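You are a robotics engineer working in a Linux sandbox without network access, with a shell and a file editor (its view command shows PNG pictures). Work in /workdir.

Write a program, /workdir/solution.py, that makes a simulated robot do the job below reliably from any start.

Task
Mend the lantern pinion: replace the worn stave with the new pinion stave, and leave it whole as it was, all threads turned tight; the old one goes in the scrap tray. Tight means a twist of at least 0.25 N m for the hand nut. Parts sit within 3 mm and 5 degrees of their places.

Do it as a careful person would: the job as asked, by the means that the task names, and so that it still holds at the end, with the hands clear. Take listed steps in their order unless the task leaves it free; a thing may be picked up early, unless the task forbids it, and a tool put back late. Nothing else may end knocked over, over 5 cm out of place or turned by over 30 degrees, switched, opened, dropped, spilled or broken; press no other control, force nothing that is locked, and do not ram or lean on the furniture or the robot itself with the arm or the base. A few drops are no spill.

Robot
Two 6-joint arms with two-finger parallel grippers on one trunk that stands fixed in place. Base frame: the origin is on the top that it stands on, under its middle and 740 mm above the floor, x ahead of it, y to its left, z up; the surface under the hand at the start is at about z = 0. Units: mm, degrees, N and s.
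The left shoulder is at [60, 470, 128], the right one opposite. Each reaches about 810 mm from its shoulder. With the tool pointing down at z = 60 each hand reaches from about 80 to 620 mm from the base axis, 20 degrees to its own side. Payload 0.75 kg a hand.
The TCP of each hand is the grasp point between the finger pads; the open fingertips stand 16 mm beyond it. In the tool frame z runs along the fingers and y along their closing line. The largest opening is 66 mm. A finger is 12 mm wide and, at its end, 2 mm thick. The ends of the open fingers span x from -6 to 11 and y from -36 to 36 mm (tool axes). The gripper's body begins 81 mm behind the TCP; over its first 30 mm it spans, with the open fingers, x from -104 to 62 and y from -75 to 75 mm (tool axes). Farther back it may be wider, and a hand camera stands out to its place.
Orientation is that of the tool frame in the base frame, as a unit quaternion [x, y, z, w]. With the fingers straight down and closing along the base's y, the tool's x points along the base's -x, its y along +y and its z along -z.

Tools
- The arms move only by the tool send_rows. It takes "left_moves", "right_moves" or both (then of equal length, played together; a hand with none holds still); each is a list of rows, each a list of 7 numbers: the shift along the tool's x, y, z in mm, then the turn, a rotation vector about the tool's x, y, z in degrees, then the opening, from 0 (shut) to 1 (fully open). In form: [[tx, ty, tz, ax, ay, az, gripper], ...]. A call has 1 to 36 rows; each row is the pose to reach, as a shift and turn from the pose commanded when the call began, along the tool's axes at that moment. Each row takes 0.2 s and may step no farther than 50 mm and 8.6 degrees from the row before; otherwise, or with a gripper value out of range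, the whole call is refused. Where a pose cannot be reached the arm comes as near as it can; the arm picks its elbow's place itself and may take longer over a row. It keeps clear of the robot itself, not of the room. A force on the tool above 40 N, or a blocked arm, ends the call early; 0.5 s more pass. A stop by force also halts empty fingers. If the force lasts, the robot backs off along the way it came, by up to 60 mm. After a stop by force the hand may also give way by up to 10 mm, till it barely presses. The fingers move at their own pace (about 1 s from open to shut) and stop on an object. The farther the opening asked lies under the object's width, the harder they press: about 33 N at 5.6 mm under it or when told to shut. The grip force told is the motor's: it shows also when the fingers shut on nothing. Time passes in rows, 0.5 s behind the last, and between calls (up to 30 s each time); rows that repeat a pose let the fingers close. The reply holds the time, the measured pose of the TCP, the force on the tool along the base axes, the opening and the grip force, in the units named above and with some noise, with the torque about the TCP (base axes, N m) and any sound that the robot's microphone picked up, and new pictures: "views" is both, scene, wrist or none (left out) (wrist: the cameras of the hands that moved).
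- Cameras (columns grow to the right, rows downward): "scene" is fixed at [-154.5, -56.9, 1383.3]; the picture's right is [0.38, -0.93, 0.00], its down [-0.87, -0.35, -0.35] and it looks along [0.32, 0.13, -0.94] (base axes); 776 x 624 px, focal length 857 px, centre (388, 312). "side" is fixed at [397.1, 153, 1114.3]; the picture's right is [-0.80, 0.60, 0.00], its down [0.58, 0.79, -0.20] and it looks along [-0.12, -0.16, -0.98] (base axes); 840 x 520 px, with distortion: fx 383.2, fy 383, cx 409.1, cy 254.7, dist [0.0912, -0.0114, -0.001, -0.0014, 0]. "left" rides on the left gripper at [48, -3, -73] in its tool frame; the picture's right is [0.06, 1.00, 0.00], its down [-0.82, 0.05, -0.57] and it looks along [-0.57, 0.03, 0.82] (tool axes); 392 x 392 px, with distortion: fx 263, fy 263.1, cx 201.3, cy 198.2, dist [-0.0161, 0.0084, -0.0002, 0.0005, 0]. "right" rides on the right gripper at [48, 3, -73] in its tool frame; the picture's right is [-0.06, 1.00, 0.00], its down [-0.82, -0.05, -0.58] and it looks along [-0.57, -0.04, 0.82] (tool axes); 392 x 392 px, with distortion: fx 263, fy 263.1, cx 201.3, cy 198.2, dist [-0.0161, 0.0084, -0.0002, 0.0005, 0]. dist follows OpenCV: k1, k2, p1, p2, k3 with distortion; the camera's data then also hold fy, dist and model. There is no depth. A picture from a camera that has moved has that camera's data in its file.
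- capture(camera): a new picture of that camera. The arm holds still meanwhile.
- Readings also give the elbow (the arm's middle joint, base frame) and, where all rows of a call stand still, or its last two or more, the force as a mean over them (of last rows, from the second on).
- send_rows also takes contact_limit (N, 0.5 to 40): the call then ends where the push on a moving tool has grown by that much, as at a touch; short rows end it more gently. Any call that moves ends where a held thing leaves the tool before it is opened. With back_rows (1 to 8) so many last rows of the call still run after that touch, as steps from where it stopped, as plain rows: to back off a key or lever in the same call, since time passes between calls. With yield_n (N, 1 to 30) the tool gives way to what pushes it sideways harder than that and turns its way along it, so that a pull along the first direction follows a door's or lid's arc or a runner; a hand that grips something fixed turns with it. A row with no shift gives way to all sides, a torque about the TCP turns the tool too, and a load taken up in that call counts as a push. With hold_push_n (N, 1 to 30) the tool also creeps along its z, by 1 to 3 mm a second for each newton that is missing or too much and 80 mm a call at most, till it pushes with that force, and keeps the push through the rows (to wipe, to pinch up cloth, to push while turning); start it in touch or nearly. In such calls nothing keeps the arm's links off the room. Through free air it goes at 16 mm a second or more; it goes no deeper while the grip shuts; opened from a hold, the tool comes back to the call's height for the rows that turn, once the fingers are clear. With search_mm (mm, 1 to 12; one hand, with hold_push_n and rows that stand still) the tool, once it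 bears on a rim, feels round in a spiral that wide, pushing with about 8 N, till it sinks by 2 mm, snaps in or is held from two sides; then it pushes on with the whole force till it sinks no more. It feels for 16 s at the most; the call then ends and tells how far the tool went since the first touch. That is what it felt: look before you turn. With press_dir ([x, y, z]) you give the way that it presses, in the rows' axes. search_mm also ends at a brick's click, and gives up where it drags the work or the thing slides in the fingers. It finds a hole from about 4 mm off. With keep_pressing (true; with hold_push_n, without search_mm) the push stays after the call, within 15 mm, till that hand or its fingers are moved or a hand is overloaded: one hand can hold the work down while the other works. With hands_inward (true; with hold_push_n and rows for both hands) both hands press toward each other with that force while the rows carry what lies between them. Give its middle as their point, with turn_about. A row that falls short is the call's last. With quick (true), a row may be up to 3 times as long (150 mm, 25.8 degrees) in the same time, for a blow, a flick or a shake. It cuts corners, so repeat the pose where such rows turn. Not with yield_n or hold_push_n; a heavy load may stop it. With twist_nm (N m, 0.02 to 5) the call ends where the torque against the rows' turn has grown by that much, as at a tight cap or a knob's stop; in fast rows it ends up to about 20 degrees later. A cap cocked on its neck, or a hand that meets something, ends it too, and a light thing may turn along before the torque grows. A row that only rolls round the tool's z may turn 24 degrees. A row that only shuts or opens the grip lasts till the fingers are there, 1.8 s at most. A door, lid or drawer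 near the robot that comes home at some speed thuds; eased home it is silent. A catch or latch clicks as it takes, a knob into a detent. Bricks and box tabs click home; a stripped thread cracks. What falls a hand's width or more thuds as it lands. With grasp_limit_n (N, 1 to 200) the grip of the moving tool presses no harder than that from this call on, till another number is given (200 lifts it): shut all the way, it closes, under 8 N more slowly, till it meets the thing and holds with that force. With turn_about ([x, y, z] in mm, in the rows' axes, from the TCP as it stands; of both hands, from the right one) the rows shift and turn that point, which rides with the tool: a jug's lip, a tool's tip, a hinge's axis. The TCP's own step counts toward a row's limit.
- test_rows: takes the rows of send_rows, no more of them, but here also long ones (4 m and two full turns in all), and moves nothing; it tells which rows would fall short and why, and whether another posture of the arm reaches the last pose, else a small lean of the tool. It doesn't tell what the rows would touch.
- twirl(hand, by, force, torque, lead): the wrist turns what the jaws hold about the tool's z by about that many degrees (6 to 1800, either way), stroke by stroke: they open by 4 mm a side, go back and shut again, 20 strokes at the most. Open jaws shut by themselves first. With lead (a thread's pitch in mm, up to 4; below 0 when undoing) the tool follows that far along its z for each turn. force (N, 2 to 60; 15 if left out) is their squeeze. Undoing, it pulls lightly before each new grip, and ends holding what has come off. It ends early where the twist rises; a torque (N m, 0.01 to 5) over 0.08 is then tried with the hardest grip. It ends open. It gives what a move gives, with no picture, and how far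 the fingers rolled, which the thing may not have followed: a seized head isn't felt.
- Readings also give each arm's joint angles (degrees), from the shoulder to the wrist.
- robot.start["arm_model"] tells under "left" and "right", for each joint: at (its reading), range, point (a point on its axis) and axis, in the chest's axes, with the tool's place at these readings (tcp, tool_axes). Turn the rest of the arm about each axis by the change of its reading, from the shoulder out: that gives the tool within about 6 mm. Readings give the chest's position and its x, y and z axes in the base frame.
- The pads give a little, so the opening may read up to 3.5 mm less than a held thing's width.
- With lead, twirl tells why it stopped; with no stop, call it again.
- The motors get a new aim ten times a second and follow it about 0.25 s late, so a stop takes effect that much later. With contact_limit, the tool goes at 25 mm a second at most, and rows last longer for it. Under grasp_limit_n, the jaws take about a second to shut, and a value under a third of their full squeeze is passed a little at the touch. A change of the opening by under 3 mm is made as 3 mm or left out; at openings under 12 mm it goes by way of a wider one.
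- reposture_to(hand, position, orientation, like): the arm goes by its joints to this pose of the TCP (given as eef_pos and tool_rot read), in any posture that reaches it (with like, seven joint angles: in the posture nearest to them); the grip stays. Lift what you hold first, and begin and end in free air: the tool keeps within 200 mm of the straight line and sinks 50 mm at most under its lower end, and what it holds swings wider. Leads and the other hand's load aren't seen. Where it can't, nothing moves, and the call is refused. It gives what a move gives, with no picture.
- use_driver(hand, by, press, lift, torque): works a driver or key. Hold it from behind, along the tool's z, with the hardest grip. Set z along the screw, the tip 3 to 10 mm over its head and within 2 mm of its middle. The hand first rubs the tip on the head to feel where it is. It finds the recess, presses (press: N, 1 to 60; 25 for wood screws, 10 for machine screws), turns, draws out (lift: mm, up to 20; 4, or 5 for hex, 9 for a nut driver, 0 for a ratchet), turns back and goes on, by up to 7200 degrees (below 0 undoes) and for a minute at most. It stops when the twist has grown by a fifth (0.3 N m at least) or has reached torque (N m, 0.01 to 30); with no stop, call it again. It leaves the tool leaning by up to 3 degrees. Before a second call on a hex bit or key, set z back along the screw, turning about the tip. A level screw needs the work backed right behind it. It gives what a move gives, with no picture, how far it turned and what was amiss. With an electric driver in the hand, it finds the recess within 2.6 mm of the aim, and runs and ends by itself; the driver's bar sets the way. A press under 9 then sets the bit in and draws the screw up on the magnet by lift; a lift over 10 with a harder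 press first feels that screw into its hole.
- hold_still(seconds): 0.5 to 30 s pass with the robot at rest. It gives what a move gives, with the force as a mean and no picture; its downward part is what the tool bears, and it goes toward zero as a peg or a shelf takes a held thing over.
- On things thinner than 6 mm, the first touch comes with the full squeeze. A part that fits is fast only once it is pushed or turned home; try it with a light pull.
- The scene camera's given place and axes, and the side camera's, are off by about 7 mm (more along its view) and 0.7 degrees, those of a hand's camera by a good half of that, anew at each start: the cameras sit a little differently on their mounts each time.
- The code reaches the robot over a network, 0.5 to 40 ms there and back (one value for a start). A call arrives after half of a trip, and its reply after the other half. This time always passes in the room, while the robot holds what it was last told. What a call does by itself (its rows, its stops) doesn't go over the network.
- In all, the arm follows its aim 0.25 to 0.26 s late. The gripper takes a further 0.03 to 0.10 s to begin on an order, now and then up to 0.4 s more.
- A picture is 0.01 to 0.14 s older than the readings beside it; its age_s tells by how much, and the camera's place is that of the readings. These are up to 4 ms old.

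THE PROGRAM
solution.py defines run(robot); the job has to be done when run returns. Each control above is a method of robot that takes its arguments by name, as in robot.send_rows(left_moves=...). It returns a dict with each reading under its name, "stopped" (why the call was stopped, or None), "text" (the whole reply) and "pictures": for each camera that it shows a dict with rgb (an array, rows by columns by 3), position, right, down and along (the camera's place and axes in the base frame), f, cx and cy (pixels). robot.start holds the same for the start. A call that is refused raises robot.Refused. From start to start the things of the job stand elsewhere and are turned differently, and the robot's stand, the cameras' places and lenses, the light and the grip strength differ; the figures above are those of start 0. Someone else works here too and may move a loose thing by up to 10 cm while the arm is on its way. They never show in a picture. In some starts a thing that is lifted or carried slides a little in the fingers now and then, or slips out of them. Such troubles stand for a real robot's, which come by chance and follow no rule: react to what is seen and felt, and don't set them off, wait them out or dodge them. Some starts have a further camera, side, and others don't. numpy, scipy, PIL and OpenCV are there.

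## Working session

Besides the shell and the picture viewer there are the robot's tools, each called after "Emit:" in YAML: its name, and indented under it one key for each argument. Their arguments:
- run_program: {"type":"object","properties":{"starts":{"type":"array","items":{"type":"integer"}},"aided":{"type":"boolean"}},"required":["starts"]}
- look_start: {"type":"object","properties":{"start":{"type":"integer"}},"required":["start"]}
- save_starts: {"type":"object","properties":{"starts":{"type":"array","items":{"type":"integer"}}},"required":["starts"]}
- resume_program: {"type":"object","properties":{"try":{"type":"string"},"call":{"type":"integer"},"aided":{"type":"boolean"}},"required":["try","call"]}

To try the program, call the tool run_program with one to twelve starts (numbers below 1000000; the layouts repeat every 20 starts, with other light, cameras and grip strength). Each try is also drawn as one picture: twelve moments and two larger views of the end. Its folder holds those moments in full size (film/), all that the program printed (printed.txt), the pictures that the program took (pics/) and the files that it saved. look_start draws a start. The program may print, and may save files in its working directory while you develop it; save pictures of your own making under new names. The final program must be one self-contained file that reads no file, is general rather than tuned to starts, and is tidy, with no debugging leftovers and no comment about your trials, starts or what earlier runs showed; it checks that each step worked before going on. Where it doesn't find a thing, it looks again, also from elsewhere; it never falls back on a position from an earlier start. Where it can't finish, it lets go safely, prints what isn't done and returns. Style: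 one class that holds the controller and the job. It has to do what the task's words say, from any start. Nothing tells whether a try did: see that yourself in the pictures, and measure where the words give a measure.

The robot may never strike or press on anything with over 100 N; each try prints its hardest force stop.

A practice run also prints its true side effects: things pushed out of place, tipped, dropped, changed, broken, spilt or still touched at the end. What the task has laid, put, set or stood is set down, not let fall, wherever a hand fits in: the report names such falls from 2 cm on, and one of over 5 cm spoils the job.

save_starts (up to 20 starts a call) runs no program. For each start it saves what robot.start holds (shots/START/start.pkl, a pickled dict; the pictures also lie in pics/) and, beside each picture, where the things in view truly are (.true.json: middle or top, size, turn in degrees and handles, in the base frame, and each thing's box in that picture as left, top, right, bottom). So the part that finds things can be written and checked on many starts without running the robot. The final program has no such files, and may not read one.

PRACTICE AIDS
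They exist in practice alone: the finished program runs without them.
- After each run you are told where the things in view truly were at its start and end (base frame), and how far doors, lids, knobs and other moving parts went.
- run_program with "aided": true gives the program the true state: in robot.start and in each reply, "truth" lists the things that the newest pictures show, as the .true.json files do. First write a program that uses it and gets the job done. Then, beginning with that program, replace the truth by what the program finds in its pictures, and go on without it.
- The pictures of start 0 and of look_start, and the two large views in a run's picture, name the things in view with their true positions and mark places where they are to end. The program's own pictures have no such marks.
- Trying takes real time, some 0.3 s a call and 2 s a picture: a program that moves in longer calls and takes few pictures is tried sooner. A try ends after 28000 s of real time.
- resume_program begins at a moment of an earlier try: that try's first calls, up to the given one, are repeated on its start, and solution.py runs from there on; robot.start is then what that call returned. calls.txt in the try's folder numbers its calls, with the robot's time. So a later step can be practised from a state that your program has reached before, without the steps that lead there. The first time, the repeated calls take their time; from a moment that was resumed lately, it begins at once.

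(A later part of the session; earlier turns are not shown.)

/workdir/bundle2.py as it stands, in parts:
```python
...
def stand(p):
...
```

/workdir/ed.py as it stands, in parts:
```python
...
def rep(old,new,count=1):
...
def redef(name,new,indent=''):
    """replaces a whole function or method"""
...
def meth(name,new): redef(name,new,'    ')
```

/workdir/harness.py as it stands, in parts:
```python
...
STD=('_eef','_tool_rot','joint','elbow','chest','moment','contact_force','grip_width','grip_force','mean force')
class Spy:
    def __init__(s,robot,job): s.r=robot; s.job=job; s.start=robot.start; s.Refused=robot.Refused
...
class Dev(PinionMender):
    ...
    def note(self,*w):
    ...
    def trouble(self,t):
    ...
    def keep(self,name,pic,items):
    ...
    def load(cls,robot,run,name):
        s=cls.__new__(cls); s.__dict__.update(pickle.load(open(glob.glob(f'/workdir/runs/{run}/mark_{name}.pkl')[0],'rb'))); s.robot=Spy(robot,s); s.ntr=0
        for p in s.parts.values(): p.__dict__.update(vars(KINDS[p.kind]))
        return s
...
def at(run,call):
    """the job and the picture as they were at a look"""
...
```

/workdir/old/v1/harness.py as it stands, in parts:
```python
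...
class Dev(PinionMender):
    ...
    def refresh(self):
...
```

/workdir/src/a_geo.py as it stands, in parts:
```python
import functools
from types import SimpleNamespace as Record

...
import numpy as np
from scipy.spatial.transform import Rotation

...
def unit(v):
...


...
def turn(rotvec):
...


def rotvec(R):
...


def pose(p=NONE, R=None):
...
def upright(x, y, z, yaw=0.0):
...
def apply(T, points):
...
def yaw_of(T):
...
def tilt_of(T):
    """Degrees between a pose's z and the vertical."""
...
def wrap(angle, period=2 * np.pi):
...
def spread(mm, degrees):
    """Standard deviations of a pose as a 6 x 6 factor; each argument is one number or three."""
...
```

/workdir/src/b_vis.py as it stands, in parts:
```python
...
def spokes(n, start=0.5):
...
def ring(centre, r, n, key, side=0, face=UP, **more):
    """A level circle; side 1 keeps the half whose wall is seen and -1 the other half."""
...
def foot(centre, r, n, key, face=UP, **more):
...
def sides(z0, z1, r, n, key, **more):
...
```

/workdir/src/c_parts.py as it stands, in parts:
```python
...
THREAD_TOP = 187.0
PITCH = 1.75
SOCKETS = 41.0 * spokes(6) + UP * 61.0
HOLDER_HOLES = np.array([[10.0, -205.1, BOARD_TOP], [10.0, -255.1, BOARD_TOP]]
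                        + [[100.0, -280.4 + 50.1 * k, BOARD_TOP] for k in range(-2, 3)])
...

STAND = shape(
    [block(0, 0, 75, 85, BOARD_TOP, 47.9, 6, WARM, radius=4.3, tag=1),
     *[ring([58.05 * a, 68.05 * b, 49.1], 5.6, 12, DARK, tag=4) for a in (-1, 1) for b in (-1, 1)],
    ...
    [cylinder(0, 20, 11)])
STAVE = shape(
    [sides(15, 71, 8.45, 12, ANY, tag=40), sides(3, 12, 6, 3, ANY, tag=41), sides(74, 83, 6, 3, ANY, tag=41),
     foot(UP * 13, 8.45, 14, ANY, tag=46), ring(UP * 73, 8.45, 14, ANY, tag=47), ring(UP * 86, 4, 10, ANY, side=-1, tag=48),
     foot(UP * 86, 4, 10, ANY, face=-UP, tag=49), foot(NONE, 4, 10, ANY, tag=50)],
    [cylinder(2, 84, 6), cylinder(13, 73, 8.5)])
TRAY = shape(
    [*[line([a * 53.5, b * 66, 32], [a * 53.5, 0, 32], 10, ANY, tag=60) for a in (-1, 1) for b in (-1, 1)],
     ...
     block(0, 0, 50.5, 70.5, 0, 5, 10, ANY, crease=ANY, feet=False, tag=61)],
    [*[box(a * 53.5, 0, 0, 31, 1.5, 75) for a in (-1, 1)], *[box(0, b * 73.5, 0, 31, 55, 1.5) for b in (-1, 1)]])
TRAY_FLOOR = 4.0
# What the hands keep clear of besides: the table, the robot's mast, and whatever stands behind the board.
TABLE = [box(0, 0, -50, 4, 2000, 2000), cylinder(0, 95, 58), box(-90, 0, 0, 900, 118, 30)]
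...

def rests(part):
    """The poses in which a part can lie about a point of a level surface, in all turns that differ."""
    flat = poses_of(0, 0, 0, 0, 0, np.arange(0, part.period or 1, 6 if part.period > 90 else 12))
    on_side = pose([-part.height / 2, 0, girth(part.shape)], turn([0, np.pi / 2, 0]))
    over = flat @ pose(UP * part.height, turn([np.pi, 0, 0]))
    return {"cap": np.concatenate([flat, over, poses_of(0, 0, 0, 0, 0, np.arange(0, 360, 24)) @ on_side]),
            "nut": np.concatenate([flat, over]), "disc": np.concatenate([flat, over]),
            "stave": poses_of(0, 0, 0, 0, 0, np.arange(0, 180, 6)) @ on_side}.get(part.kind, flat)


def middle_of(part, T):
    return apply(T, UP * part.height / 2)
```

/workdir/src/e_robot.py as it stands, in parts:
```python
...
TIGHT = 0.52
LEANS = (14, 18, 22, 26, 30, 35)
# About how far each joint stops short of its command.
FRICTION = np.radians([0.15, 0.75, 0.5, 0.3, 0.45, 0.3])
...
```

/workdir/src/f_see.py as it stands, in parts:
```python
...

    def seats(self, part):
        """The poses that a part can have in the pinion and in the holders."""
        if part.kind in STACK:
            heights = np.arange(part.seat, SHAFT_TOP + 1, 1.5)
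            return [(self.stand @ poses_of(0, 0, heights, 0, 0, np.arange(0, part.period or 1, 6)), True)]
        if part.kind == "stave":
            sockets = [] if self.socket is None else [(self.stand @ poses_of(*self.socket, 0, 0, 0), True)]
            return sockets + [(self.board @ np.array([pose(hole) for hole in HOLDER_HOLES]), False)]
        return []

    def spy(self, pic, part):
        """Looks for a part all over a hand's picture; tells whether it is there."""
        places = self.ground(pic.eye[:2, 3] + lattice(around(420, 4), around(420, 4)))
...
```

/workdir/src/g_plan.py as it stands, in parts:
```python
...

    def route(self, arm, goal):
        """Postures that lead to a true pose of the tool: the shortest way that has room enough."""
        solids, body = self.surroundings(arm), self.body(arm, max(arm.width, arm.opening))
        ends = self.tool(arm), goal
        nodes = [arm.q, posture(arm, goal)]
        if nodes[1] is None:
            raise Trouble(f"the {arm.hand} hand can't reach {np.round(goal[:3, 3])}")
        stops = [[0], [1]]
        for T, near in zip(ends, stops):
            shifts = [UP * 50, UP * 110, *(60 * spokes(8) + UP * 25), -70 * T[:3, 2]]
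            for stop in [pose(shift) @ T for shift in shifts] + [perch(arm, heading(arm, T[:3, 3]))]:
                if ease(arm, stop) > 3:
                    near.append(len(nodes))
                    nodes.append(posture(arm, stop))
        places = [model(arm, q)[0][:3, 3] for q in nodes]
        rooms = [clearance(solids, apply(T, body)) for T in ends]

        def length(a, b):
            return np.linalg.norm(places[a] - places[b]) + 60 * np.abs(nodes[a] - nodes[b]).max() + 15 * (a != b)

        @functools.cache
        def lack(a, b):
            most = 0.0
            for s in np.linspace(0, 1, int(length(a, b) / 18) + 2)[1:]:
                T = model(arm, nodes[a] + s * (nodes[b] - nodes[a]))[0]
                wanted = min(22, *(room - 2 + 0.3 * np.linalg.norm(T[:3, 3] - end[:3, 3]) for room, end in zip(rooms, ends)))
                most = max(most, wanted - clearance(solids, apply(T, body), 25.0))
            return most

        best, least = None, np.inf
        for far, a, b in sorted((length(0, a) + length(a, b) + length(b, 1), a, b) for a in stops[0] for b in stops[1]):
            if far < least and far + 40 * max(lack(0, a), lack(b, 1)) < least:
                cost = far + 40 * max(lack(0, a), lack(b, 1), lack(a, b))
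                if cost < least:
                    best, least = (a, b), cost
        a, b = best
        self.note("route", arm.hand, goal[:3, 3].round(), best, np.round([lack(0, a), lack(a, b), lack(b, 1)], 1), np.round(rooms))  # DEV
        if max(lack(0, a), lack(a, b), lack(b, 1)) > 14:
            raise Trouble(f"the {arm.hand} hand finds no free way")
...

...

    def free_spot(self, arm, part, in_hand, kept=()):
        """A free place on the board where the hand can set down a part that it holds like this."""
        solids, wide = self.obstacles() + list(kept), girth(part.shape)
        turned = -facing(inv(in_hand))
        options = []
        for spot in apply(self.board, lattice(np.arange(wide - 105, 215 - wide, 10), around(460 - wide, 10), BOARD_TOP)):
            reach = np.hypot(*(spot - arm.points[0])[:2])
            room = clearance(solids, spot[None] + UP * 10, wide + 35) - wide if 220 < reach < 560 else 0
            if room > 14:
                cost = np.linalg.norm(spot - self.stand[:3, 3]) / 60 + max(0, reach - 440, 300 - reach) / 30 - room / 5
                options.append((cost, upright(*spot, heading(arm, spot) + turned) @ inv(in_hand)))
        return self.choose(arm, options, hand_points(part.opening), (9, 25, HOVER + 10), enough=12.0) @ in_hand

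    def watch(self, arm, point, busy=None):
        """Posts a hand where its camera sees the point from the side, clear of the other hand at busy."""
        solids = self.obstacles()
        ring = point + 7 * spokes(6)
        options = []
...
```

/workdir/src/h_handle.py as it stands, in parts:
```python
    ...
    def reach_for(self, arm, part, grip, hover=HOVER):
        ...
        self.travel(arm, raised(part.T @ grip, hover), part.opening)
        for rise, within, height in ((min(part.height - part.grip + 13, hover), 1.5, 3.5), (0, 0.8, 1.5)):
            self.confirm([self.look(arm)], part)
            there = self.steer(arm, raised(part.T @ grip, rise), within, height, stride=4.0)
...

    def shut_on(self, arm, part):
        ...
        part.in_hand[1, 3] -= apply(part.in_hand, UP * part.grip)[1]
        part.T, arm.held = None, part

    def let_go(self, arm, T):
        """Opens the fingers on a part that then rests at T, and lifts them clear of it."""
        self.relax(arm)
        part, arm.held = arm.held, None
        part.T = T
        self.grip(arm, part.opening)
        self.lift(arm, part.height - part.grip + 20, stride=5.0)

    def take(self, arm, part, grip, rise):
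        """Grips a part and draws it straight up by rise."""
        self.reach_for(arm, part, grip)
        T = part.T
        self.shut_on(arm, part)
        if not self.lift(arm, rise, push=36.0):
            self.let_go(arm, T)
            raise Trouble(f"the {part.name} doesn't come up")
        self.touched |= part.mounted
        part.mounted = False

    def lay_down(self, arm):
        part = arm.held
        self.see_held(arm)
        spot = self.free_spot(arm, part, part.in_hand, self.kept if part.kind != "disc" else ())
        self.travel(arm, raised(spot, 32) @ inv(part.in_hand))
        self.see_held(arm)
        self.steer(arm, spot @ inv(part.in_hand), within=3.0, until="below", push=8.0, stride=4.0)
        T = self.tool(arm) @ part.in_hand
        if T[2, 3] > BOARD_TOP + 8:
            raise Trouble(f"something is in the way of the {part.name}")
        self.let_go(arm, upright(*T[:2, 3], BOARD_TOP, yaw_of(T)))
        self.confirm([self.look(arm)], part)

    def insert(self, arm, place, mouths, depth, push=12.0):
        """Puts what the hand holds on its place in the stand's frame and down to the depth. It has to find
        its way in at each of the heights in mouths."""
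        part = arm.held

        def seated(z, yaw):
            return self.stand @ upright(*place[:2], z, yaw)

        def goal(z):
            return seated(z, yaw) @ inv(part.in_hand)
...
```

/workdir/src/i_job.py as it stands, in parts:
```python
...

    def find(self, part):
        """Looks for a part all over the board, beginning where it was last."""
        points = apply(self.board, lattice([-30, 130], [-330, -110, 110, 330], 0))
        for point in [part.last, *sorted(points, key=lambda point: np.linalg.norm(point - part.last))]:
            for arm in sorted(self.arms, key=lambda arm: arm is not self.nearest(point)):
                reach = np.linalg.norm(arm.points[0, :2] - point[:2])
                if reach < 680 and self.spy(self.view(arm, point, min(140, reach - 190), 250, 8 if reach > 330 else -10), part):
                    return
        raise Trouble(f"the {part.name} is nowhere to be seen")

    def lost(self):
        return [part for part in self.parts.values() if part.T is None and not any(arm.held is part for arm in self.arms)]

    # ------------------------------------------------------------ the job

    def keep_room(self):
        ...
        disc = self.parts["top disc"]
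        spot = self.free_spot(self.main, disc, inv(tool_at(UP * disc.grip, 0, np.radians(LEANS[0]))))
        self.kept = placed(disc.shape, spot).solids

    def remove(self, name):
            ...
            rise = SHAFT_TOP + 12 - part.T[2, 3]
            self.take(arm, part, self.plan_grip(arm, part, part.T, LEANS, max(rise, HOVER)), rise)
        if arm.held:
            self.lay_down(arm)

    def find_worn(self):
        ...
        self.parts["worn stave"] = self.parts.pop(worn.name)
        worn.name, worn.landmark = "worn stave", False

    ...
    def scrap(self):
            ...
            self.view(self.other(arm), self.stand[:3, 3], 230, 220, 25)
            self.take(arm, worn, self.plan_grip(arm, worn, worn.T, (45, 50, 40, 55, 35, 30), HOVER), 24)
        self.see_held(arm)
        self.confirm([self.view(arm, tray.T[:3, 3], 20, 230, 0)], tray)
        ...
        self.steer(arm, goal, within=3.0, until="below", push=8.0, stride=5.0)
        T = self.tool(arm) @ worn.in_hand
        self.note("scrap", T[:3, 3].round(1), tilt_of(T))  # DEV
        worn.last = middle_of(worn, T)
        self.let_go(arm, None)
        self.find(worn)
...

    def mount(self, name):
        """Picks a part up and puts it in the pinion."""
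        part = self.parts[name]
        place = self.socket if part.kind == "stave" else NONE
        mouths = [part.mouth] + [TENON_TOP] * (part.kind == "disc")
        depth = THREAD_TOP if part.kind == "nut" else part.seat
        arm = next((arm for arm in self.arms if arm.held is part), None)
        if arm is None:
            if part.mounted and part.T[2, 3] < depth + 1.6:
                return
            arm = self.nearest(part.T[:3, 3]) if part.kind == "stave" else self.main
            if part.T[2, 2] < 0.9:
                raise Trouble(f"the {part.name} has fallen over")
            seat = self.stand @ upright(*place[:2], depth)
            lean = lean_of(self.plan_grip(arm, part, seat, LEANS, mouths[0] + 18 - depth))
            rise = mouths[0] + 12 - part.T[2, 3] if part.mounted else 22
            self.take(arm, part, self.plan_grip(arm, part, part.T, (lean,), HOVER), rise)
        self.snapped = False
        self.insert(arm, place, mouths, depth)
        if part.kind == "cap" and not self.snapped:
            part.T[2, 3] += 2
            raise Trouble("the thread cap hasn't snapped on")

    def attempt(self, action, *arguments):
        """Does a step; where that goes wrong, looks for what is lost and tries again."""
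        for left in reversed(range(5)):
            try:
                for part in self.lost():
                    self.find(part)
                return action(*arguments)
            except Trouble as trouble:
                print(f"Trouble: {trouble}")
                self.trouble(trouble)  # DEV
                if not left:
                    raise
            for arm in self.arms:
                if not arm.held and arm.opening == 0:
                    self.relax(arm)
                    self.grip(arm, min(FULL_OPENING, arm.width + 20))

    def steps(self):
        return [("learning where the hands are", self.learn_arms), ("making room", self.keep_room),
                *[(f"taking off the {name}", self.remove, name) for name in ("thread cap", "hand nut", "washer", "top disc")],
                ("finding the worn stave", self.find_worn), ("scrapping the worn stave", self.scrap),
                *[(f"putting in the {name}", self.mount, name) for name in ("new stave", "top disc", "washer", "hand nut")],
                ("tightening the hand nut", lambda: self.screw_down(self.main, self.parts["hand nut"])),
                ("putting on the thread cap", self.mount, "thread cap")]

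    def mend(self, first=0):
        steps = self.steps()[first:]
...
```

View /workdir/view/m.png

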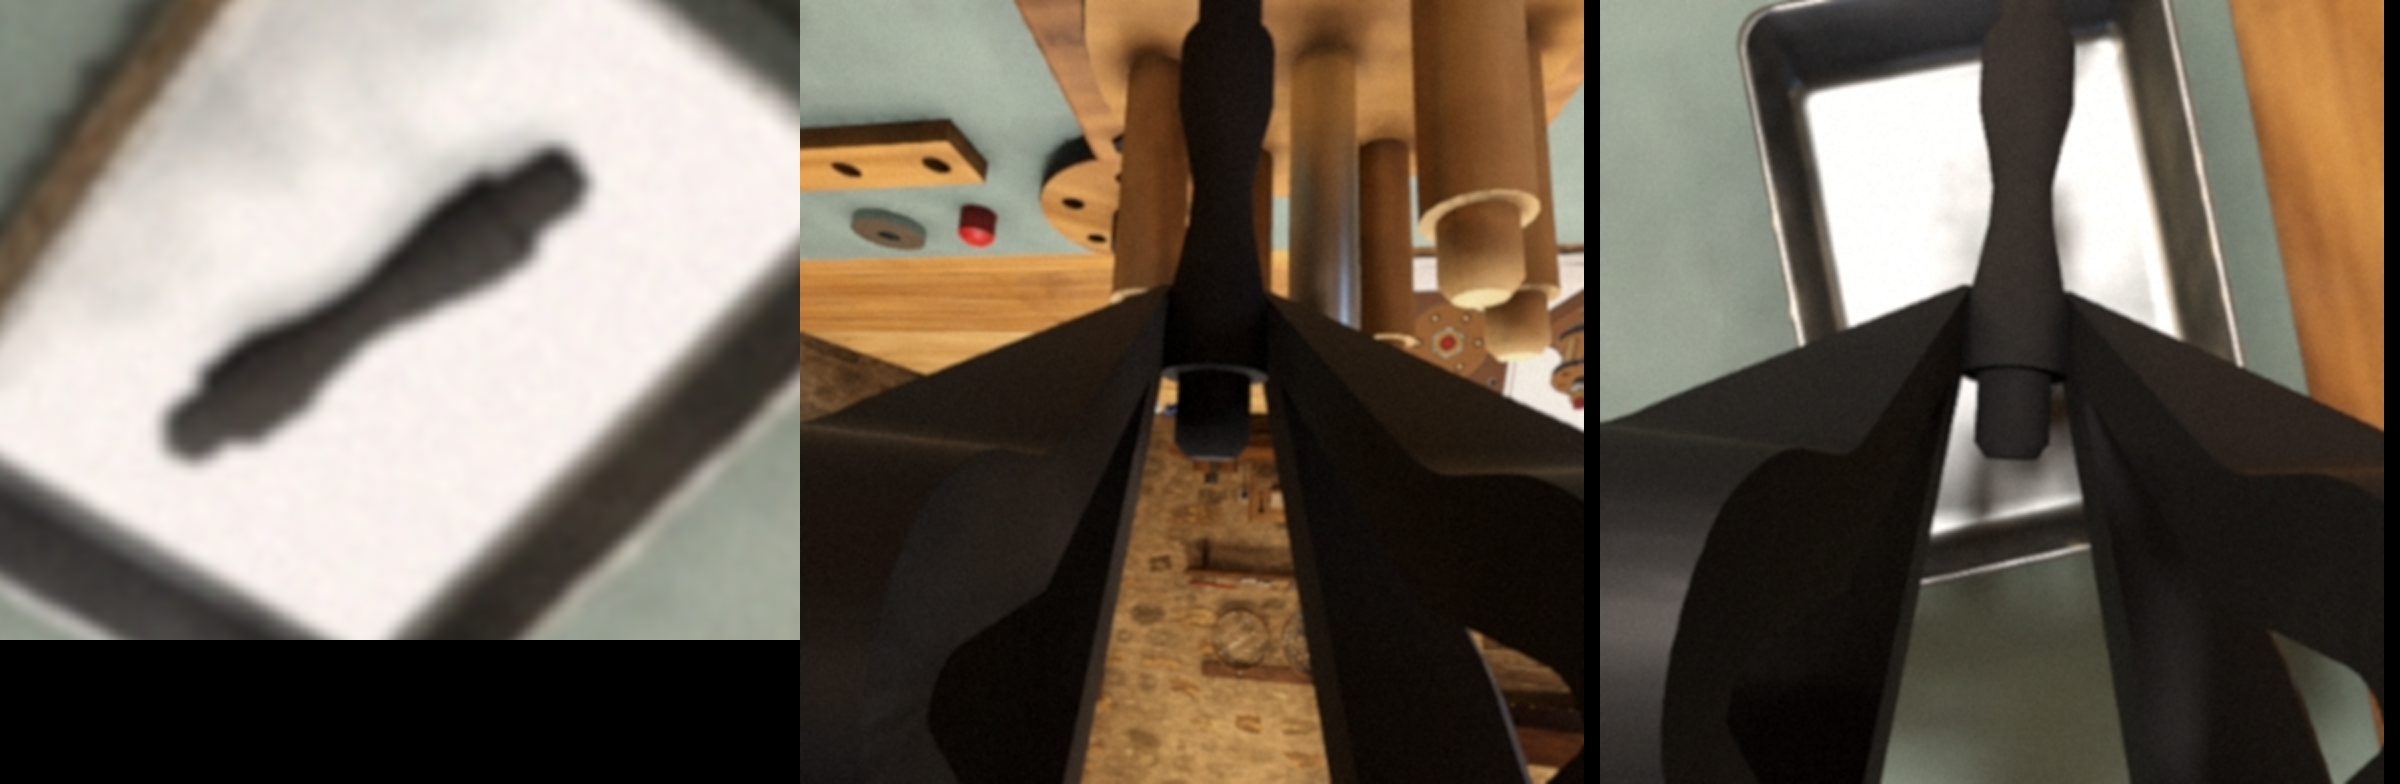

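```bash
cd /workdir && python3 - <<'E'
from harness import *
s,pic=at('020_start10',393)
arm=pic.arm; part=arm.held; T=s.tool(arm)@part.in_hand
f=fit([pic],part.shape,T,spread(1,1)); T=f.T
for z in np.arange(10,66,2.0):
    sh=shape([sides(z-.1,z+.1,7,2,DARK)],[])
    idx,pts,px,nr=lay(pic,sh,T)
    if len(idx)<4: continue
    pl,st=crossings(pic,px,nr,sh.edges[idx,7:10],8)
    d=apply(inv(pic.eye)@T,pts)[:,2]
    print(z,(7+pl[:,0]*d/263).round(1),(7+pl[:,0]*d/263).mean().round(2),st[:,0].round(1))
E
```

```text
10.0 [6.1 6.1 8.2 8.2] 7.14 [0.4 0.4 3.  2.8]
12.0 [6.2 6.2 8.4 8.4] 7.3 [0.3 0.3 9.7 9.4]
14.0 [8.5 8.5 8.4 8.4] 8.46 [ 1.9  2.  11.1 11.2]
16.0 [8.4 8.4 8.4 8.4] 8.41 [ 7.7  7.8 11.1 11.1]
18.0 [8.3 8.3 8.4 8.5] 8.4 [ 9.1  9.1 10.9 10.9]
20.0 [8.3 8.3 8.3 8.3] 8.31 [11.6 11.6 12.8 12.8]
22.0 [8.3 8.3 8.3 8.3] 8.3 [10.6 10.6 13.5 13.5]
24.0 [8.2 8.2 8.3 8.3] 8.23 [ 9.9  9.8 12.1 12.3]
26.0 [7.9 7.9 8.  8. ] 7.96 [11.  10.8  9.9 10.2]
28.0 [7.5 7.5 7.4 7.4] 7.46 [10.   9.7 12.6 10.5]
30.0 [7. 7. 7. 7.] 7.0 [11.3 11.2 10.3 10.6]
32.0 [6.6 6.5 6.5 6.5] 6.52 [ 9.5 10.9 10.7 10.9]
34.0 [6.1 6.1 6.1 6.1] 6.14 [11.4 11.2 11.2 11.4]
36.0 [5.8 5.8 5.8 5.8] 5.79 [10.6 10.4 10.7 11. ]
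38.0 [5.5 5.5 5.4 5.4] 5.48 [10.6 10.4 10.3 10.5]
40.0 [5.2 5.2 5.2 5.2] 5.16 [11.3 11.3 10.5 10.6]
42.0 [5.3 5.3 5.2 5.2] 5.25 [9.8 9.8 8.7 8.7]
44.0 [5.3 5.3 5.3 5.3] 5.32 [11.  11.1  9.4  9.4]
46.0 [5.5 5.5 5.4 5.4] 5.45 [ 9.9 10.1  8.6  8.5]
48.0 [5.8 5.8 5.8 5.7] 5.76 [9.5 9.8 7.2 7.1]
50.0 [6.1 6.1 6.1 6.1] 6.1 [11.3  9.6  7.7  7.5]
52.0 [6.5 6.5 6.4 6.4] 6.47 [9.  9.2 8.6 8.4]
54.0 [6.8 6.8 6.8 6.8] 6.8 [10.  10.1  9.4  9.1]
56.0 [7.3 7.3 7.1 7.1] 7.17 [ 9.2  9.5 11.1 10.9]
```

```bash
cd /workdir && cp -r src old/src_020 && python3 - <<'E'
from ed import *
rep('''STAVE = shape(
    [sides(15, 71, 8.45, 12, ANY, tag=40), sides(3, 12, 6, 3, ANY, tag=41), sides(74, 83, 6, 3, ANY, tag=41),
     foot(UP * 13, 8.45, 14, ANY, tag=46), ring(UP * 73, 8.45, 14, ANY, tag=47), ring(UP * 86, 4, 10, ANY, side=-1, tag=48),
     foot(UP * 86, 4, 10, ANY, face=-UP, tag=49), foot(NONE, 4, 10, ANY, tag=50)],
    [cylinder(2, 84, 6), cylinder(13, 73, 8.5)])
''','''STAVE, WORN_STAVE = stave_shape(8.45, ANY), stave_shape(5.0, DARK)
''')
rep('''STAND = shape(
''','''def stave_shape(waist, key):
    heights = np.linspace(17, 69, 12)
    radii = np.interp(np.abs(heights - 43), [0, 19], [waist, 8.45])
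    return shape(
        [*[sides(z - 2, z + 2, r, 1, key) for z, r in zip(heights, radii)], sides(3, 12, 6, 3, key), sides(74, 83, 6, 3, key),
         foot(UP * 13, 8.45, 14, key), ring(UP * 73, 8.45, 14, key), ring(UP * 86, 4, 10, key, side=-1),
         foot(UP * 86, 4, 10, key, face=-UP), foot(NONE, 4, 10, key)],
        [cylinder(2, 84, min(waist, 6)), cylinder(13, 73, waist), cylinder(13, 25, 8.5), cylinder(61, 73, 8.5)])


STAND = shape(
''')
rep('''*[box(0, b * 73.5, 0, 31, 55, 1.5) for b in (-1, 1)]])
TRAY_FLOOR = 4.0
''','''*[box(0, b * 73.5, 0, 31, 55, 1.5) for b in (-1, 1)],
     box(0, 0, 0, TRAY_FLOOR, 55, 75)])
''')
rep('''PITCH = 1.75
''','''PITCH = 1.75
TRAY_FLOOR = 4.0
''')
rep('''worn.name, worn.landmark = "worn stave", False''','''worn.name, worn.shape, worn.landmark = "worn stave", WORN_STAVE, False''')
rep('''            shifts = [UP * 50, UP * 110, *(60 * spokes(8) + UP * 25), -70 * T[:3, 2]]
            for stop in [pose(shift) @ T for shift in shifts] + [perch(arm, heading(arm, T[:3, 3]))]:
''','''            shifts = [UP * 50, UP * 110, UP * 170, *(60 * spokes(8) + UP * 25), -70 * T[:3, 2]]
            yaw = heading(arm, T[:3, 3])
            for stop in [*[pose(shift) @ T for shift in shifts], tool_at([*T[:2, 3], 320], yaw, np.radians(25)), perch(arm, yaw)]:
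''')
E
python3 - <<'E'
import re
s=open('/workdir/harness.py').read()
s=s.replace("for p in s.parts.values(): p.__dict__.update(vars(KINDS[p.kind]))","refresh(s)")
s=s.replace("class Spy:","""def refresh(s):
    for p in s.parts.values():
        p.__dict__.update(vars(KINDS[p.kind]))
        if p.name=='worn stave': p.shape=WORN_STAVE
def marked(run,name):
    s=PinionMender.__new__(PinionMender); s.__dict__.update(pickle.load(open(glob.glob(f'/workdir/runs/{run}/mark_{name}.pkl')[0],'rb'))); refresh(s)
    s.note=lambda *w:print(*w); return s
class Spy:""")
open('/workdir/harness.py','w').write(s)
E
python3 - <<'E'
from harness import *
s=marked('020_start10','t1'); arm=s.arms[0]; tray=s.parts['scrap tray']
print(s.tool(arm)[:3,3],np.degrees(arm.q),np.degrees(arm.range.T))
for z in (50,110,170): print(z,ease(arm,raised(s.tool(arm),z)),posture(arm,raised(s.tool(arm),z)))
p=tray.T[:3,3]; yaw=heading(arm,p)
t=time.time(); s.route(arm,tool_at([*(p[:2]-20*np.array([np.cos(yaw),np.sin(yaw)])),230],yaw,0)); print(time.time()-t)
E
```

```text
[ 251.46 -117.21  161.41] [ 84.11  47.05  41.11 -43.29  82.16  80.29] [[-175. -104.    2. -175. -105. -175.]
 [ 175.   70.  178.  175.  126.  175.]]
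50 9.64112098650469 [ 1.47  0.89  0.41 -0.74  1.6   1.24]
110 -1.0 None
170 -1.0 None
route left [250. 188. 240.] (2, 1) [ 0.4 17.2  0. ] [14. 40.]Traceback (most recent call last):
  File "<stdin>", line 6, in <module>
  File "/tmp/built_40700802.py", line 1251, in route
    raise Trouble(f"the {arm.hand} hand finds no free way")
RuntimeError: the left hand finds no free way
```

```bash
cd /workdir && python3 - <<'E'
from ed import *
meth('route','''
    def route(self, arm, goal):
        """Postures that lead to a true pose of the tool: the shortest way that has room enough."""
        solids, body = self.surroundings(arm), self.body(arm, max(arm.width, arm.opening))
        ends = self.tool(arm), goal
        nodes = [arm.q, posture(arm, goal)]
        if nodes[1] is None:
            raise Trouble(f"the {arm.hand} hand can't reach {np.round(goal[:3, 3])}")
        for T in ends:
            shifts = [UP * 50, UP * 110, *(60 * spokes(8) + UP * 25), *(120 * spokes(6) + UP * 60), -70 * T[:3, 2]]
            stops = [*[pose(shift) @ T for shift in shifts], perch(arm, heading(arm, T[:3, 3]))]
            nodes += [posture(arm, stop) for stop in stops if ease(arm, stop) > 3]
        nodes, rooms = np.array(nodes), [clearance(solids, apply(T, body)) for T in ends]
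        places = np.array([model(arm, q)[0][:3, 3] for q in nodes])
        lengths = np.linalg.norm(places - places[:, None], axis=2) + 60 * np.abs(nodes - nodes[:, None]).max(2) + 25

        def lack(q):
            T = model(arm, q)[0]
            wanted = min(22, *(room - 2 + 0.3 * np.linalg.norm(T[:3, 3] - end[:3, 3]) for room, end in zip(rooms, ends)))
            return max(0.0, wanted - clearance(solids, apply(T, body), 25.0))

        lacks = np.array([0, 0] + [lack(q) for q in nodes[2:]])
        lacks, tried = np.maximum(lacks, lacks[:, None]), set()
        while True:
            toward, way = dijkstra(lengths + 40 * lacks, indices=1, return_predecessors=True)[1], [0]
            while way[-1] != 1:
                way.append(toward[way[-1]])
            legs = set(zip(way, way[1:]))
            if legs <= tried:
                break
            for a, b in legs - tried:
                lacks[a, b] = lacks[b, a] = max(lack(q) for q in np.linspace(nodes[a], nodes[b], int(lengths[a, b] / 18) + 2)[1:])
                tried |= {(a, b), (b, a)}
        self.note("route", arm.hand, goal[:3, 3].round(), np.array(way), np.round([lacks[leg] for leg in legs], 1), np.round(rooms), len(tried) // 2)  # DEV
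        if max(lacks[leg] for leg in legs) > 14:
            raise Trouble(f"the {arm.hand} hand finds no free way")
        return nodes[way[1:]]
''')
rep('''import functools
from types''','''from types''')
rep('''from scipy.spatial.transform''','''from scipy.sparse.csgraph import dijkstra
from scipy.spatial.transform''')
E
grep -n functools src/*.py; python3 - <<'E'
from harness import *
s=marked('020_start10','t1'); arm=s.arms[0]; tray=s.parts['scrap tray']
p=tray.T[:3,3]; yaw=heading(arm,p)
t=time.time(); w=s.route(arm,tool_at([*(p[:2]-20*np.array([np.cos(yaw),np.sin(yaw)])),230],yaw,0)); print(time.time()-t)
for q in w: print(model(arm,q)[0][:3,3])
E
```

```text
route left [250. 188. 240.] [ 0  2 11  1] [0.  0.6 7.7] [14. 40.] 66
3.2429065704345703
[ 251.62 -117.23  211.39]
[150.21 193.09 330.41]
[250.33 187.75 240.02]
```

```bash
cd /workdir && python3 - <<'E'
from ed import *
# ---- parts
redef('rests','''
def rests(part):
    """The poses in which a part can lie about a point of a level surface, in all turns that differ."""
    flat = poses_of(0, 0, 0, 0, 0, np.arange(0, part.period or 1, 6 if part.period > 90 else 12))
    on_side = pose([-part.height / 2, 0, girth(part.shape)], turn([0, np.pi / 2, 0]))
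    if part.kind == "stave":
        return poses_of(0, 0, 0, 0, 0, np.arange(0, 180, 6)) @ on_side
    if part.kind in ("cap", "nut"):
        return np.concatenate([flat, flat @ overturned(part), poses_of(0, 0, 0, 0, 0, np.arange(0, 360, 20)) @ on_side @ upright(0, 0, 0, 0)])
    return flat


def overturned(part):
    return pose(UP * part.height, turn([np.pi, 0, 0]))


def extent(part, T):
    """The heights of the lowest and the highest point of a part at T."""
    heights = apply(T, skin(part.shape))[:, 2]
    return heights.min(), heights.max()
'''.replace(' @ upright(0, 0, 0, 0)',''))

# ---- seeing
meth('seats','''
    def seats(self, part):
        """The poses that a part can have in the pinion and in the holders, and whether it is then mounted."""
        if part.kind in STACK:
            heights = np.arange(part.seat, SHAFT_TOP + 1, 1.5)
            return [(self.stand @ poses_of(0, 0, heights, 0, 0, np.arange(0, part.period or 1, 6)), True)]
        if part.kind != "stave":
            return []
        holes = [pose(hole) for hole in apply(self.board, HOLDER_HOLES) if clearance(self.obstacles(), hole[None] + UP * 60) > 0]
        sockets = [] if self.socket is None else [(self.stand @ poses_of(*self.socket, 0, 0, 0), True)]
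        return sockets + [(np.array(holes), False)]
''')
meth('spy','''
    def spy(self, pic, part, point, reach, share):
        """Looks for a part in a hand's picture, up to reach from a point; tells whether it is there."""
        solids, eye = self.obstacles(), pic.eye[:3, 3]
        pitch = np.linalg.norm(point - eye) / (60 if girth(part.shape) > 40 else 85)
        places = self.ground(point[:2] + lattice(around(reach, pitch), around(reach, pitch)))
        places = places[shows(pic, project(pic, apply(inv(pic.eye), places + UP * 8)), 8)
                        & ~hidden(solids, eye, places + UP * 10, -1.0) & (np.linalg.norm(places - eye, axis=1) < 480)]
        loose = products(np.array([pose(place) for place in places]).reshape(-1, 4, 4), rests(part))
        finds = []
        for poses, mounted in [*self.seats(part), (loose, False)]:
            poses = poses[np.abs(poses[:, :2, 3] - point[:2]).max(1, initial=0) < reach + part.height]
            if len(poses):
                doubt = spread(1.0, 1.0) if mounted else spread(2.5, 4.0)
                found = hunt([pic], part.shape, poses, doubt, solids, keep=8, apart=5.0, blur=2.2)
                self.note("spy", part.name, mounted, found.good, found.seen, found.T[:3, 2:].T.round(1))  # DEV
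                self.keep("spy", pic, [(part.shape, found.T, solids)])  # DEV
                finds += [(found, mounted)] * bool(found.good >= 14 and found.share > share)
        if not finds:
            return False
        found, part.mounted = max(finds, key=lambda find: merit(find[0]) + 3 * find[1])
        part.T = found.start
        if not part.mounted:
            part.T = upright(0, 0, 0, rotvec(found.T[:3, :3] @ found.start[:3, :3].T)[2]) @ part.T
            part.T[:3, 3] += middle_of(part, found.T) - middle_of(part, part.T)
        self.note("found", part.name, part.mounted, part.T[:3, 2:].T.round(1))  # DEV
        return True
''')

# ---- planning
meth('plan_grip','''
    def make_way(self, arm, point):
        """Parks the other hand if it is near a point at which this one has to work."""
        if clearance(self.hand_solids(self.other(arm)), point[None], 130.0) < 130:
            self.park(self.other(arm))

    def plan_grip(self, arm, part, T, leans, rise):
        """The best grip on a part at T that lets it be lifted by rise, as the tool's pose in the part's frame.
        The first of the leans is liked best. What has fallen over is gripped so that it can be turned up."""
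        point = apply(T, UP * part.grip)
        self.make_way(arm, point)
        ways = [(yaw, 1) for yaw in yaw_of(T) + np.radians(part.squares)]
        if T[2, 2] < 0.7:
            point[2], leans = max(point[2], extent(part, T)[0] + 10), TIPPING
            along = np.arctan2(T[1, 2], T[0, 2])
            ways += [(yaw, -1) for yaw, _ in ways]
            if tilt_of(T) > 45:
                ways = [(along, -1)] + [(along + np.pi, 1)] * (part.kind != "stave")
        options = []
        for yaw, sense in ways:
            aside = abs(np.degrees(wrap(yaw - heading(arm, point))))
            options += [(aside / 20 + abs(lean - leans[0]) / 8, tool_at(point, yaw, sense * np.radians(lean))) for lean in leans if aside < 150]
        return inv(T) @ self.choose(arm, options, hand_points(part.opening), (0, 15, rise), part)
''')
meth('free_spot','''
    def free_spot(self, arm, part, in_hand, kept=()):
        """A free place on the board, in the main arm's reach, for a part that the hand holds like this: the
        pose in which it is let go there, which is as nearly upright as the hand can lean."""
        solids, wide = self.obstacles() + list(kept), girth(part.shape)
        lean, turned = lean_of(inv(in_hand)), facing(inv(in_hand))
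        tipped = pose(NONE, turn([0, np.radians(lean - np.clip(lean, -TIPPING[0], TIPPING[0])), 0])) @ upright(0, 0, 0, -turned)
        tipped[:3, 3] -= [*middle_of(part, tipped)[:2], extent(part, tipped)[0]]
        options = []
        for spot in apply(self.board, lattice(np.arange(wide - 105, 215 - wide, 10), around(460 - wide, 10), BOARD_TOP)):
            near, far = np.sort([np.hypot(*(spot - each.points[0])[:2]) for each in (arm, self.main)])
            room = clearance(solids, spot[None] + UP * 10, wide + 35) - wide if 220 < near and far < 560 else 0
            if room > 14:
                cost = np.linalg.norm(spot - self.stand[:3, 3]) / 60 + max(0, far - 440, 300 - near) / 30 - room / 5
                options.append((cost, upright(*spot, heading(arm, spot)) @ tipped @ inv(in_hand)))
        return self.choose(arm, options, hand_points(part.opening), (9, 25, HOVER + 10), enough=12.0) @ in_hand
''')
rep('''    def watch(self, arm, point, busy=None):
        """Posts a hand where its camera sees the point from the side, clear of the other hand at busy."""''',
'''    def inspect(self, arm, point, distance):
        """Looks down at a point from so far away or a little farther, from where the least is in the way."""
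        self.make_way(arm, point)
        solids, seat = self.obstacles(), camera_seat(arm)
        options = []
        for aside, lean, more in lattice(around(60, 20), [-15, 0, 15, 30], [0, 50, 100]):
            goal = tool_at(NONE, heading(arm, point) + np.radians(aside), np.radians(lean))
            goal[:3, 3] += point - apply(goal @ seat, (distance + more) * unit([0, -0.2, 1]))
            blocked = hidden(solids, apply(goal, seat[:3, 3]), point + 15 * spokes(6) + UP * 10, -1.0).mean()
            options.append((abs(aside) / 20 + abs(lean) / 15 + more / 25 + 6 * blocked, goal))
        goal = self.choose(arm, options, self.body(arm, FULL_OPENING), (0,), enough=25.0)
        self.travel(arm, goal, None if arm.held else FULL_OPENING)
        return self.look(arm)

    def watch(self, arm, point):
        """Posts a hand where its camera sees the point from the side."""''')
rep('''LEANS = (14, 18, 22, 26, 30, 35)
''','''# Degrees by which a hand leans to grip what stands upright, and what has fallen over.
LEANS = (14, 18, 22, 26, 30, 35, 40)
TIPPING = (40, 34, 28, 20, 10, 0)
''')

# ---- handling
rep('''        for rise, within, height in ((min(part.height - part.grip + 13, hover), 1.5, 3.5), (0, 0.8, 1.5)):
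''','''        over = extent(part, part.T)[1] - apply(part.T @ grip, PAD)[2] + 13
        for rise, within, height in ((min(over, hover), 1.5, 3.5), (0, 0.8, 1.5)):
''')
meth('let_go','''
    def let_go(self, arm, T):
        """Opens the fingers on a part that then rests at T (None if that isn't known), and lifts them clear."""
        self.relax(arm)
        part, arm.held = arm.held, None
        part.T, part.last = T, middle_of(part, self.tool(arm) @ part.in_hand)
        self.grip(arm, part.opening)
        self.lift(arm, HOVER if T is None else extent(part, T)[1] - apply(self.tool(arm), PAD)[2] + 20, stride=5.0)
''')
meth('lay_down','''
    def lay_down(self, arm):
        """Sets what the hand holds down on the board; if it can't be held upright there, it tips into place."""
        part = arm.held
        self.see_held(arm)
        spot = self.free_spot(arm, part, part.in_hand, self.kept if part.kind != "disc" else ())
        goal = spot @ inv(part.in_hand)
        self.travel(arm, raised(goal, 32))
        self.see_held(arm)
        if spot[2, 2] > 0.99:
            goal = upright(*spot[:3, 3], facing(goal) - facing(inv(part.in_hand))) @ inv(part.in_hand)
        self.steer(arm, goal, within=3.0, until="below", push=8.0, stride=4.0)
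        T = self.tool(arm) @ part.in_hand
        if extent(part, T)[0] > BOARD_TOP + 6:
            self.kept = self.kept + placed(part.shape, spot).solids
            raise Trouble(f"something is in the way of the {part.name}")
        if spot[2, 2] > 0.99 and part.kind != "stave":
            self.let_go(arm, upright(*T[:2, 3], BOARD_TOP, yaw_of(T)))
            self.confirm([self.look(arm)], part)
        else:
            self.let_go(arm, None)
''')

# ---- job
meth('find','''
    def find(self, part):
        """Looks for a part all over the board, beginning where it was last; a closer look has to bear it out."""
        points = apply(self.board, lattice([-30, 130], [-330, -110, 110, 330], BOARD_TOP))
        for point in [*self.ground(part.last[None, :2]), *sorted(points, key=lambda point: np.linalg.norm(point - part.last))]:
            for arm in sorted(self.arms, key=lambda arm: (arm.held is not None, arm is not self.nearest(point))):
                try:
                    if self.spy(self.inspect(arm, point, 330), part, point, 250, 0.55):
                        middle, part.T = middle_of(part, part.T), None
                        if self.spy(self.inspect(arm, middle, 170 + 2 * girth(part.shape)), part, middle, 25, 0.65):
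                            return
                except Trouble as trouble:
                    print(f"No view from there, as {trouble}.")
        raise Trouble(f"the {part.name} is nowhere to be seen")
''')
meth('lost','''
    def holder(self, part):
        return next((arm for arm in self.arms if arm.held is part), None)

    def lost(self):
        return [part for part in self.parts.values() if part.T is None and not self.holder(part)]
''')
meth('remove','''
    def fetch(self, part, arms, plan):
        """Picks a part up with the first of the arms for which plan(arm) finds a grip."""
        poses = [part.T] + [part.T @ overturned(part)] * (part.kind == "stave" and tilt_of(part.T) > 45)
        for arm in arms:
            for part.T in sorted(poses, key=lambda T: -T[:2, 2] @ (T[:2, 3] - arm.points[0, :2])):
                try:
                    grip = plan(arm)
                except Trouble:
                    continue
                self.take(arm, part, grip, self.rise(part))
                return arm
        raise Trouble(f"no hand gets at the {part.name}")

    def rise(self, part):
        """How far a part has to be lifted to come free."""
        return part.mouth + 12 - part.T[2, 3] if part.mounted else 22

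    def set_out(self, part):
        """Sees to it that a part stands upright on the board, out of the way and in the main arm's reach."""
        for _ in range(5):
            if self.holder(part):
                self.lay_down(self.holder(part))
            if part.T is None:
                self.find(part)
            if (part.T[2, 2] > 0.9 and part.T[2, 3] < BOARD_TOP + 6 and 200 < np.hypot(*(part.T[:3, 3] - self.main.points[0])[:2]) < 590
                    and (part.kind == "disc" or clearance(self.kept, apply(part.T, skin(part.shape))) > 5)):
                return
            self.fetch(part, (self.main, self.other(self.main)),
                       lambda arm: self.plan_grip(arm, part, part.T, LEANS, max(self.rise(part), HOVER)))
        raise Trouble(f"the {part.name} can't be set upright")

    def remove(self, name):
        """Takes a part off the shaft and sets it down on the board."""
        part = self.parts[name]
        if part.kind == "nut" and part.mounted and part.T is not None:
            self.unscrew(self.main, part)
        self.set_out(part)
''')
rep('''            self.take(arm, worn, self.plan_grip(arm, worn, worn.T, (45, 50, 40, 55, 35, 30), HOVER), 24)
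''','''            self.fetch(worn, [arm], lambda arm: self.plan_grip(arm, worn, worn.T, (45, 50, 40, 55, 35, 30), HOVER))
''')
rep('''        worn.last = middle_of(worn, T)
''','')
rep('''        T = self.tool(arm) @ worn.in_hand
        self.note("scrap", T[:3, 3].round(1), tilt_of(T))  # DEV
''','''        self.note("scrap", (self.tool(arm) @ worn.in_hand)[:3, 3].round(1), tilt_of(self.tool(arm) @ worn.in_hand))  # DEV
''')
meth('mount','''
    def mount(self, name):
        """Picks a part up and puts it in the pinion."""
        part = self.parts[name]
        place = self.socket if part.kind == "stave" else NONE
        mouths = [part.mouth] + [TENON_TOP] * (part.kind == "disc")
        depth = THREAD_TOP if part.kind == "nut" else part.seat

        def plan(arm):
            seat, rise = self.stand @ upright(*place[:2], depth), mouths[0] + 18 - depth
            if part.T[2, 2] > 0.7:
                lean = lean_of(self.plan_grip(arm, part, seat, LEANS, rise))
                return self.plan_grip(arm, part, part.T, sorted(LEANS, key=lambda other: abs(other - lean))[:3], HOVER)
            grip = self.plan_grip(arm, part, part.T, TIPPING, HOVER)
            self.plan_grip(arm, part, seat, [lean_of(grip)], rise)
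            return grip

        if part.mounted and not self.holder(part) and part.T[2, 3] < depth + 1.6:
            return
        if part.kind == "stave":
            arm = self.holder(part) or self.fetch(part, sorted(self.arms, key=lambda arm: arm is not self.nearest(part.T[:3, 3])), plan)
        else:
            if not part.mounted:
                self.set_out(part)
            arm = self.fetch(part, [self.main], plan)
        self.snapped = False
        self.insert(arm, place, mouths, depth)
        if part.kind == "cap" and not self.snapped:
            part.T[2, 3] += 2
            raise Trouble("the thread cap hasn't snapped on")
''')
E
grep -n "lean_of" src/*.py; grep -n "mounted" src/*.py | grep "mounted =" 
```

```text
src/d_arm.py:202:def lean_of(tool):
src/g_plan.py:69:        self.note("chosen", arm.hand, best[:3, 3].round(), "yaw", round(np.degrees(facing(best))), "lean", round(lean_of(best)), "cost room ease", np.round(about, 1))  # DEV
src/g_plan.py:99:        lean, turned = lean_of(inv(in_hand)), facing(inv(in_hand))
src/i_job.py:192:                lean = lean_of(self.plan_grip(arm, part, seat, LEANS, rise))
src/i_job.py:195:            self.plan_grip(arm, part, seat, [lean_of(grip)], rise)
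src/f_see.py:156:        found, part.mounted = max(finds, key=lambda find: merit(find[0]) + 3 * find[1])
src/h_handle.py:40:        part.mounted = False
src/h_handle.py:102:        part.mounted = True
```

```bash
cd /workdir && python3 - <<'E'
from ed import *
rep("spot[2, 2] > 0.99","spot[2, 2] > 0.999",2)
rep('''            self.kept = self.kept + placed(part.shape, spot).solids
''','''            self.lift(arm, 30)
            for other in self.resting():
                if not other.mounted:
                    self.lose(other)
''')
meth('confirm','''
    def lose(self, part):
        part.last, part.T = middle_of(part, part.T), None

    def confirm(self, pics, part, rises=0):
        """Like see_part, but a part that isn't there counts as lost."""
        if not self.see_part(pics, part, rises):
            self.lose(part)
            raise Trouble(f"the {part.name} isn't where it was")
''')
rep('''        part.T, arm.held = None, part
''','''        part.T, part.mounted, arm.held = None, False, part
''')
meth('take','''
    def take(self, arm, part, grip, rise):
        """Grips a part and draws it straight up by rise."""
        self.reach_for(arm, part, grip)
        T, mounted = part.T, part.mounted
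        self.shut_on(arm, part)
        if not self.lift(arm, rise, push=36.0):
            part.mounted = mounted
            self.let_go(arm, T)
            raise Trouble(f"the {part.name} doesn't come up")
        self.touched |= mounted
''')
rep("if part.mounted and not self.holder(part) and part.T","if part.mounted and part.T")
rep('''if part.kind == "nut" and part.mounted and part.T is not None:''','''if part.kind == "nut" and part.mounted:''')
meth('attempt','''
    def attempt(self, action, *arguments):
        """Does a step; where that goes wrong, frees the hands, looks for what is lost and tries again."""
        for left in reversed(range(6)):
            try:
                while self.lost():
                    self.find(self.lost()[0])
                return action(*arguments)
            except Trouble as trouble:
                print(f"Trouble: {trouble}.")
                self.trouble(trouble)  # DEV
                if not left:
                    raise
            self.free_hands()

    def free_hands(self):
        """Opens the empty hands and lifts them off whatever they are near."""
        for arm in self.arms:
            if not arm.held:
                if arm.opening == 0:
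                    self.relax(arm)
                    self.grip(arm, min(FULL_OPENING, arm.width + 20))
                pads = apply(self.tool(arm), PAD)
                if any(np.linalg.norm(part.last - pads) < 80 for part in self.lost()) or clearance(self.obstacles(), pads[None]) < 15:
                    self.lift(arm, 35, stride=5.0)
''')
E
cat > t10.py <<'E'
from harness import *
# feasibility of steep stave insertion
for run in ('020_start2','020_start10','020_start13','020_start19'):
    s=marked(run,'7'); s.note=lambda *w:None; s.make_way=lambda *a:None
    worn=s.parts['worn stave']; worn.T=None; part=s.parts['new stave']
    for arm in s.arms:
        o=s.other(arm); q=o.q; o.q=posture(o,perch(o,0.0)); row=[]
        for th in (40,50,56,62,70,80,90):
            try: g=s.plan_grip(arm,part,s.stand@pose(s.socket),[th],31); row.append((th,round(ease(arm,s.stand@pose(s.socket)@g))))
            except Trouble: row.append((th,None))
        o.q=q; print(run,arm.hand,row)
E
python3 t10.py
```

```text
020_start2 left [(40, 30), (50, 29), (56, 21), (62, 20), (70, 17), (80, 14), (90, 11)]
020_start2 right [(40, 27), (50, 35), (56, 27), (62, 30), (70, 36), (80, 28), (90, 26)]
020_start10 left [(40, 22), (50, 24), (56, 24), (62, 24), (70, 13), (80, 10), (90, 7)]
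020_start10 right [(40, 32), (50, 33), (56, 35), (62, 29), (70, 36), (80, 29), (90, 30)]
020_start13 left [(40, 52), (50, 51), (56, 28), (62, 39), (70, 44), (80, 37), (90, 29)]
020_start13 right [(40, 26), (50, 30), (56, 30), (62, 32), (70, 26), (80, 35), (90, 5)]
020_start19 left [(40, 41), (50, 40), (56, 27), (62, 25), (70, 22), (80, 19), (90, 6)]
020_start19 right [(40, 34), (50, 31), (56, 31), (62, 33), (70, 30), (80, 31), (90, 30)]
```

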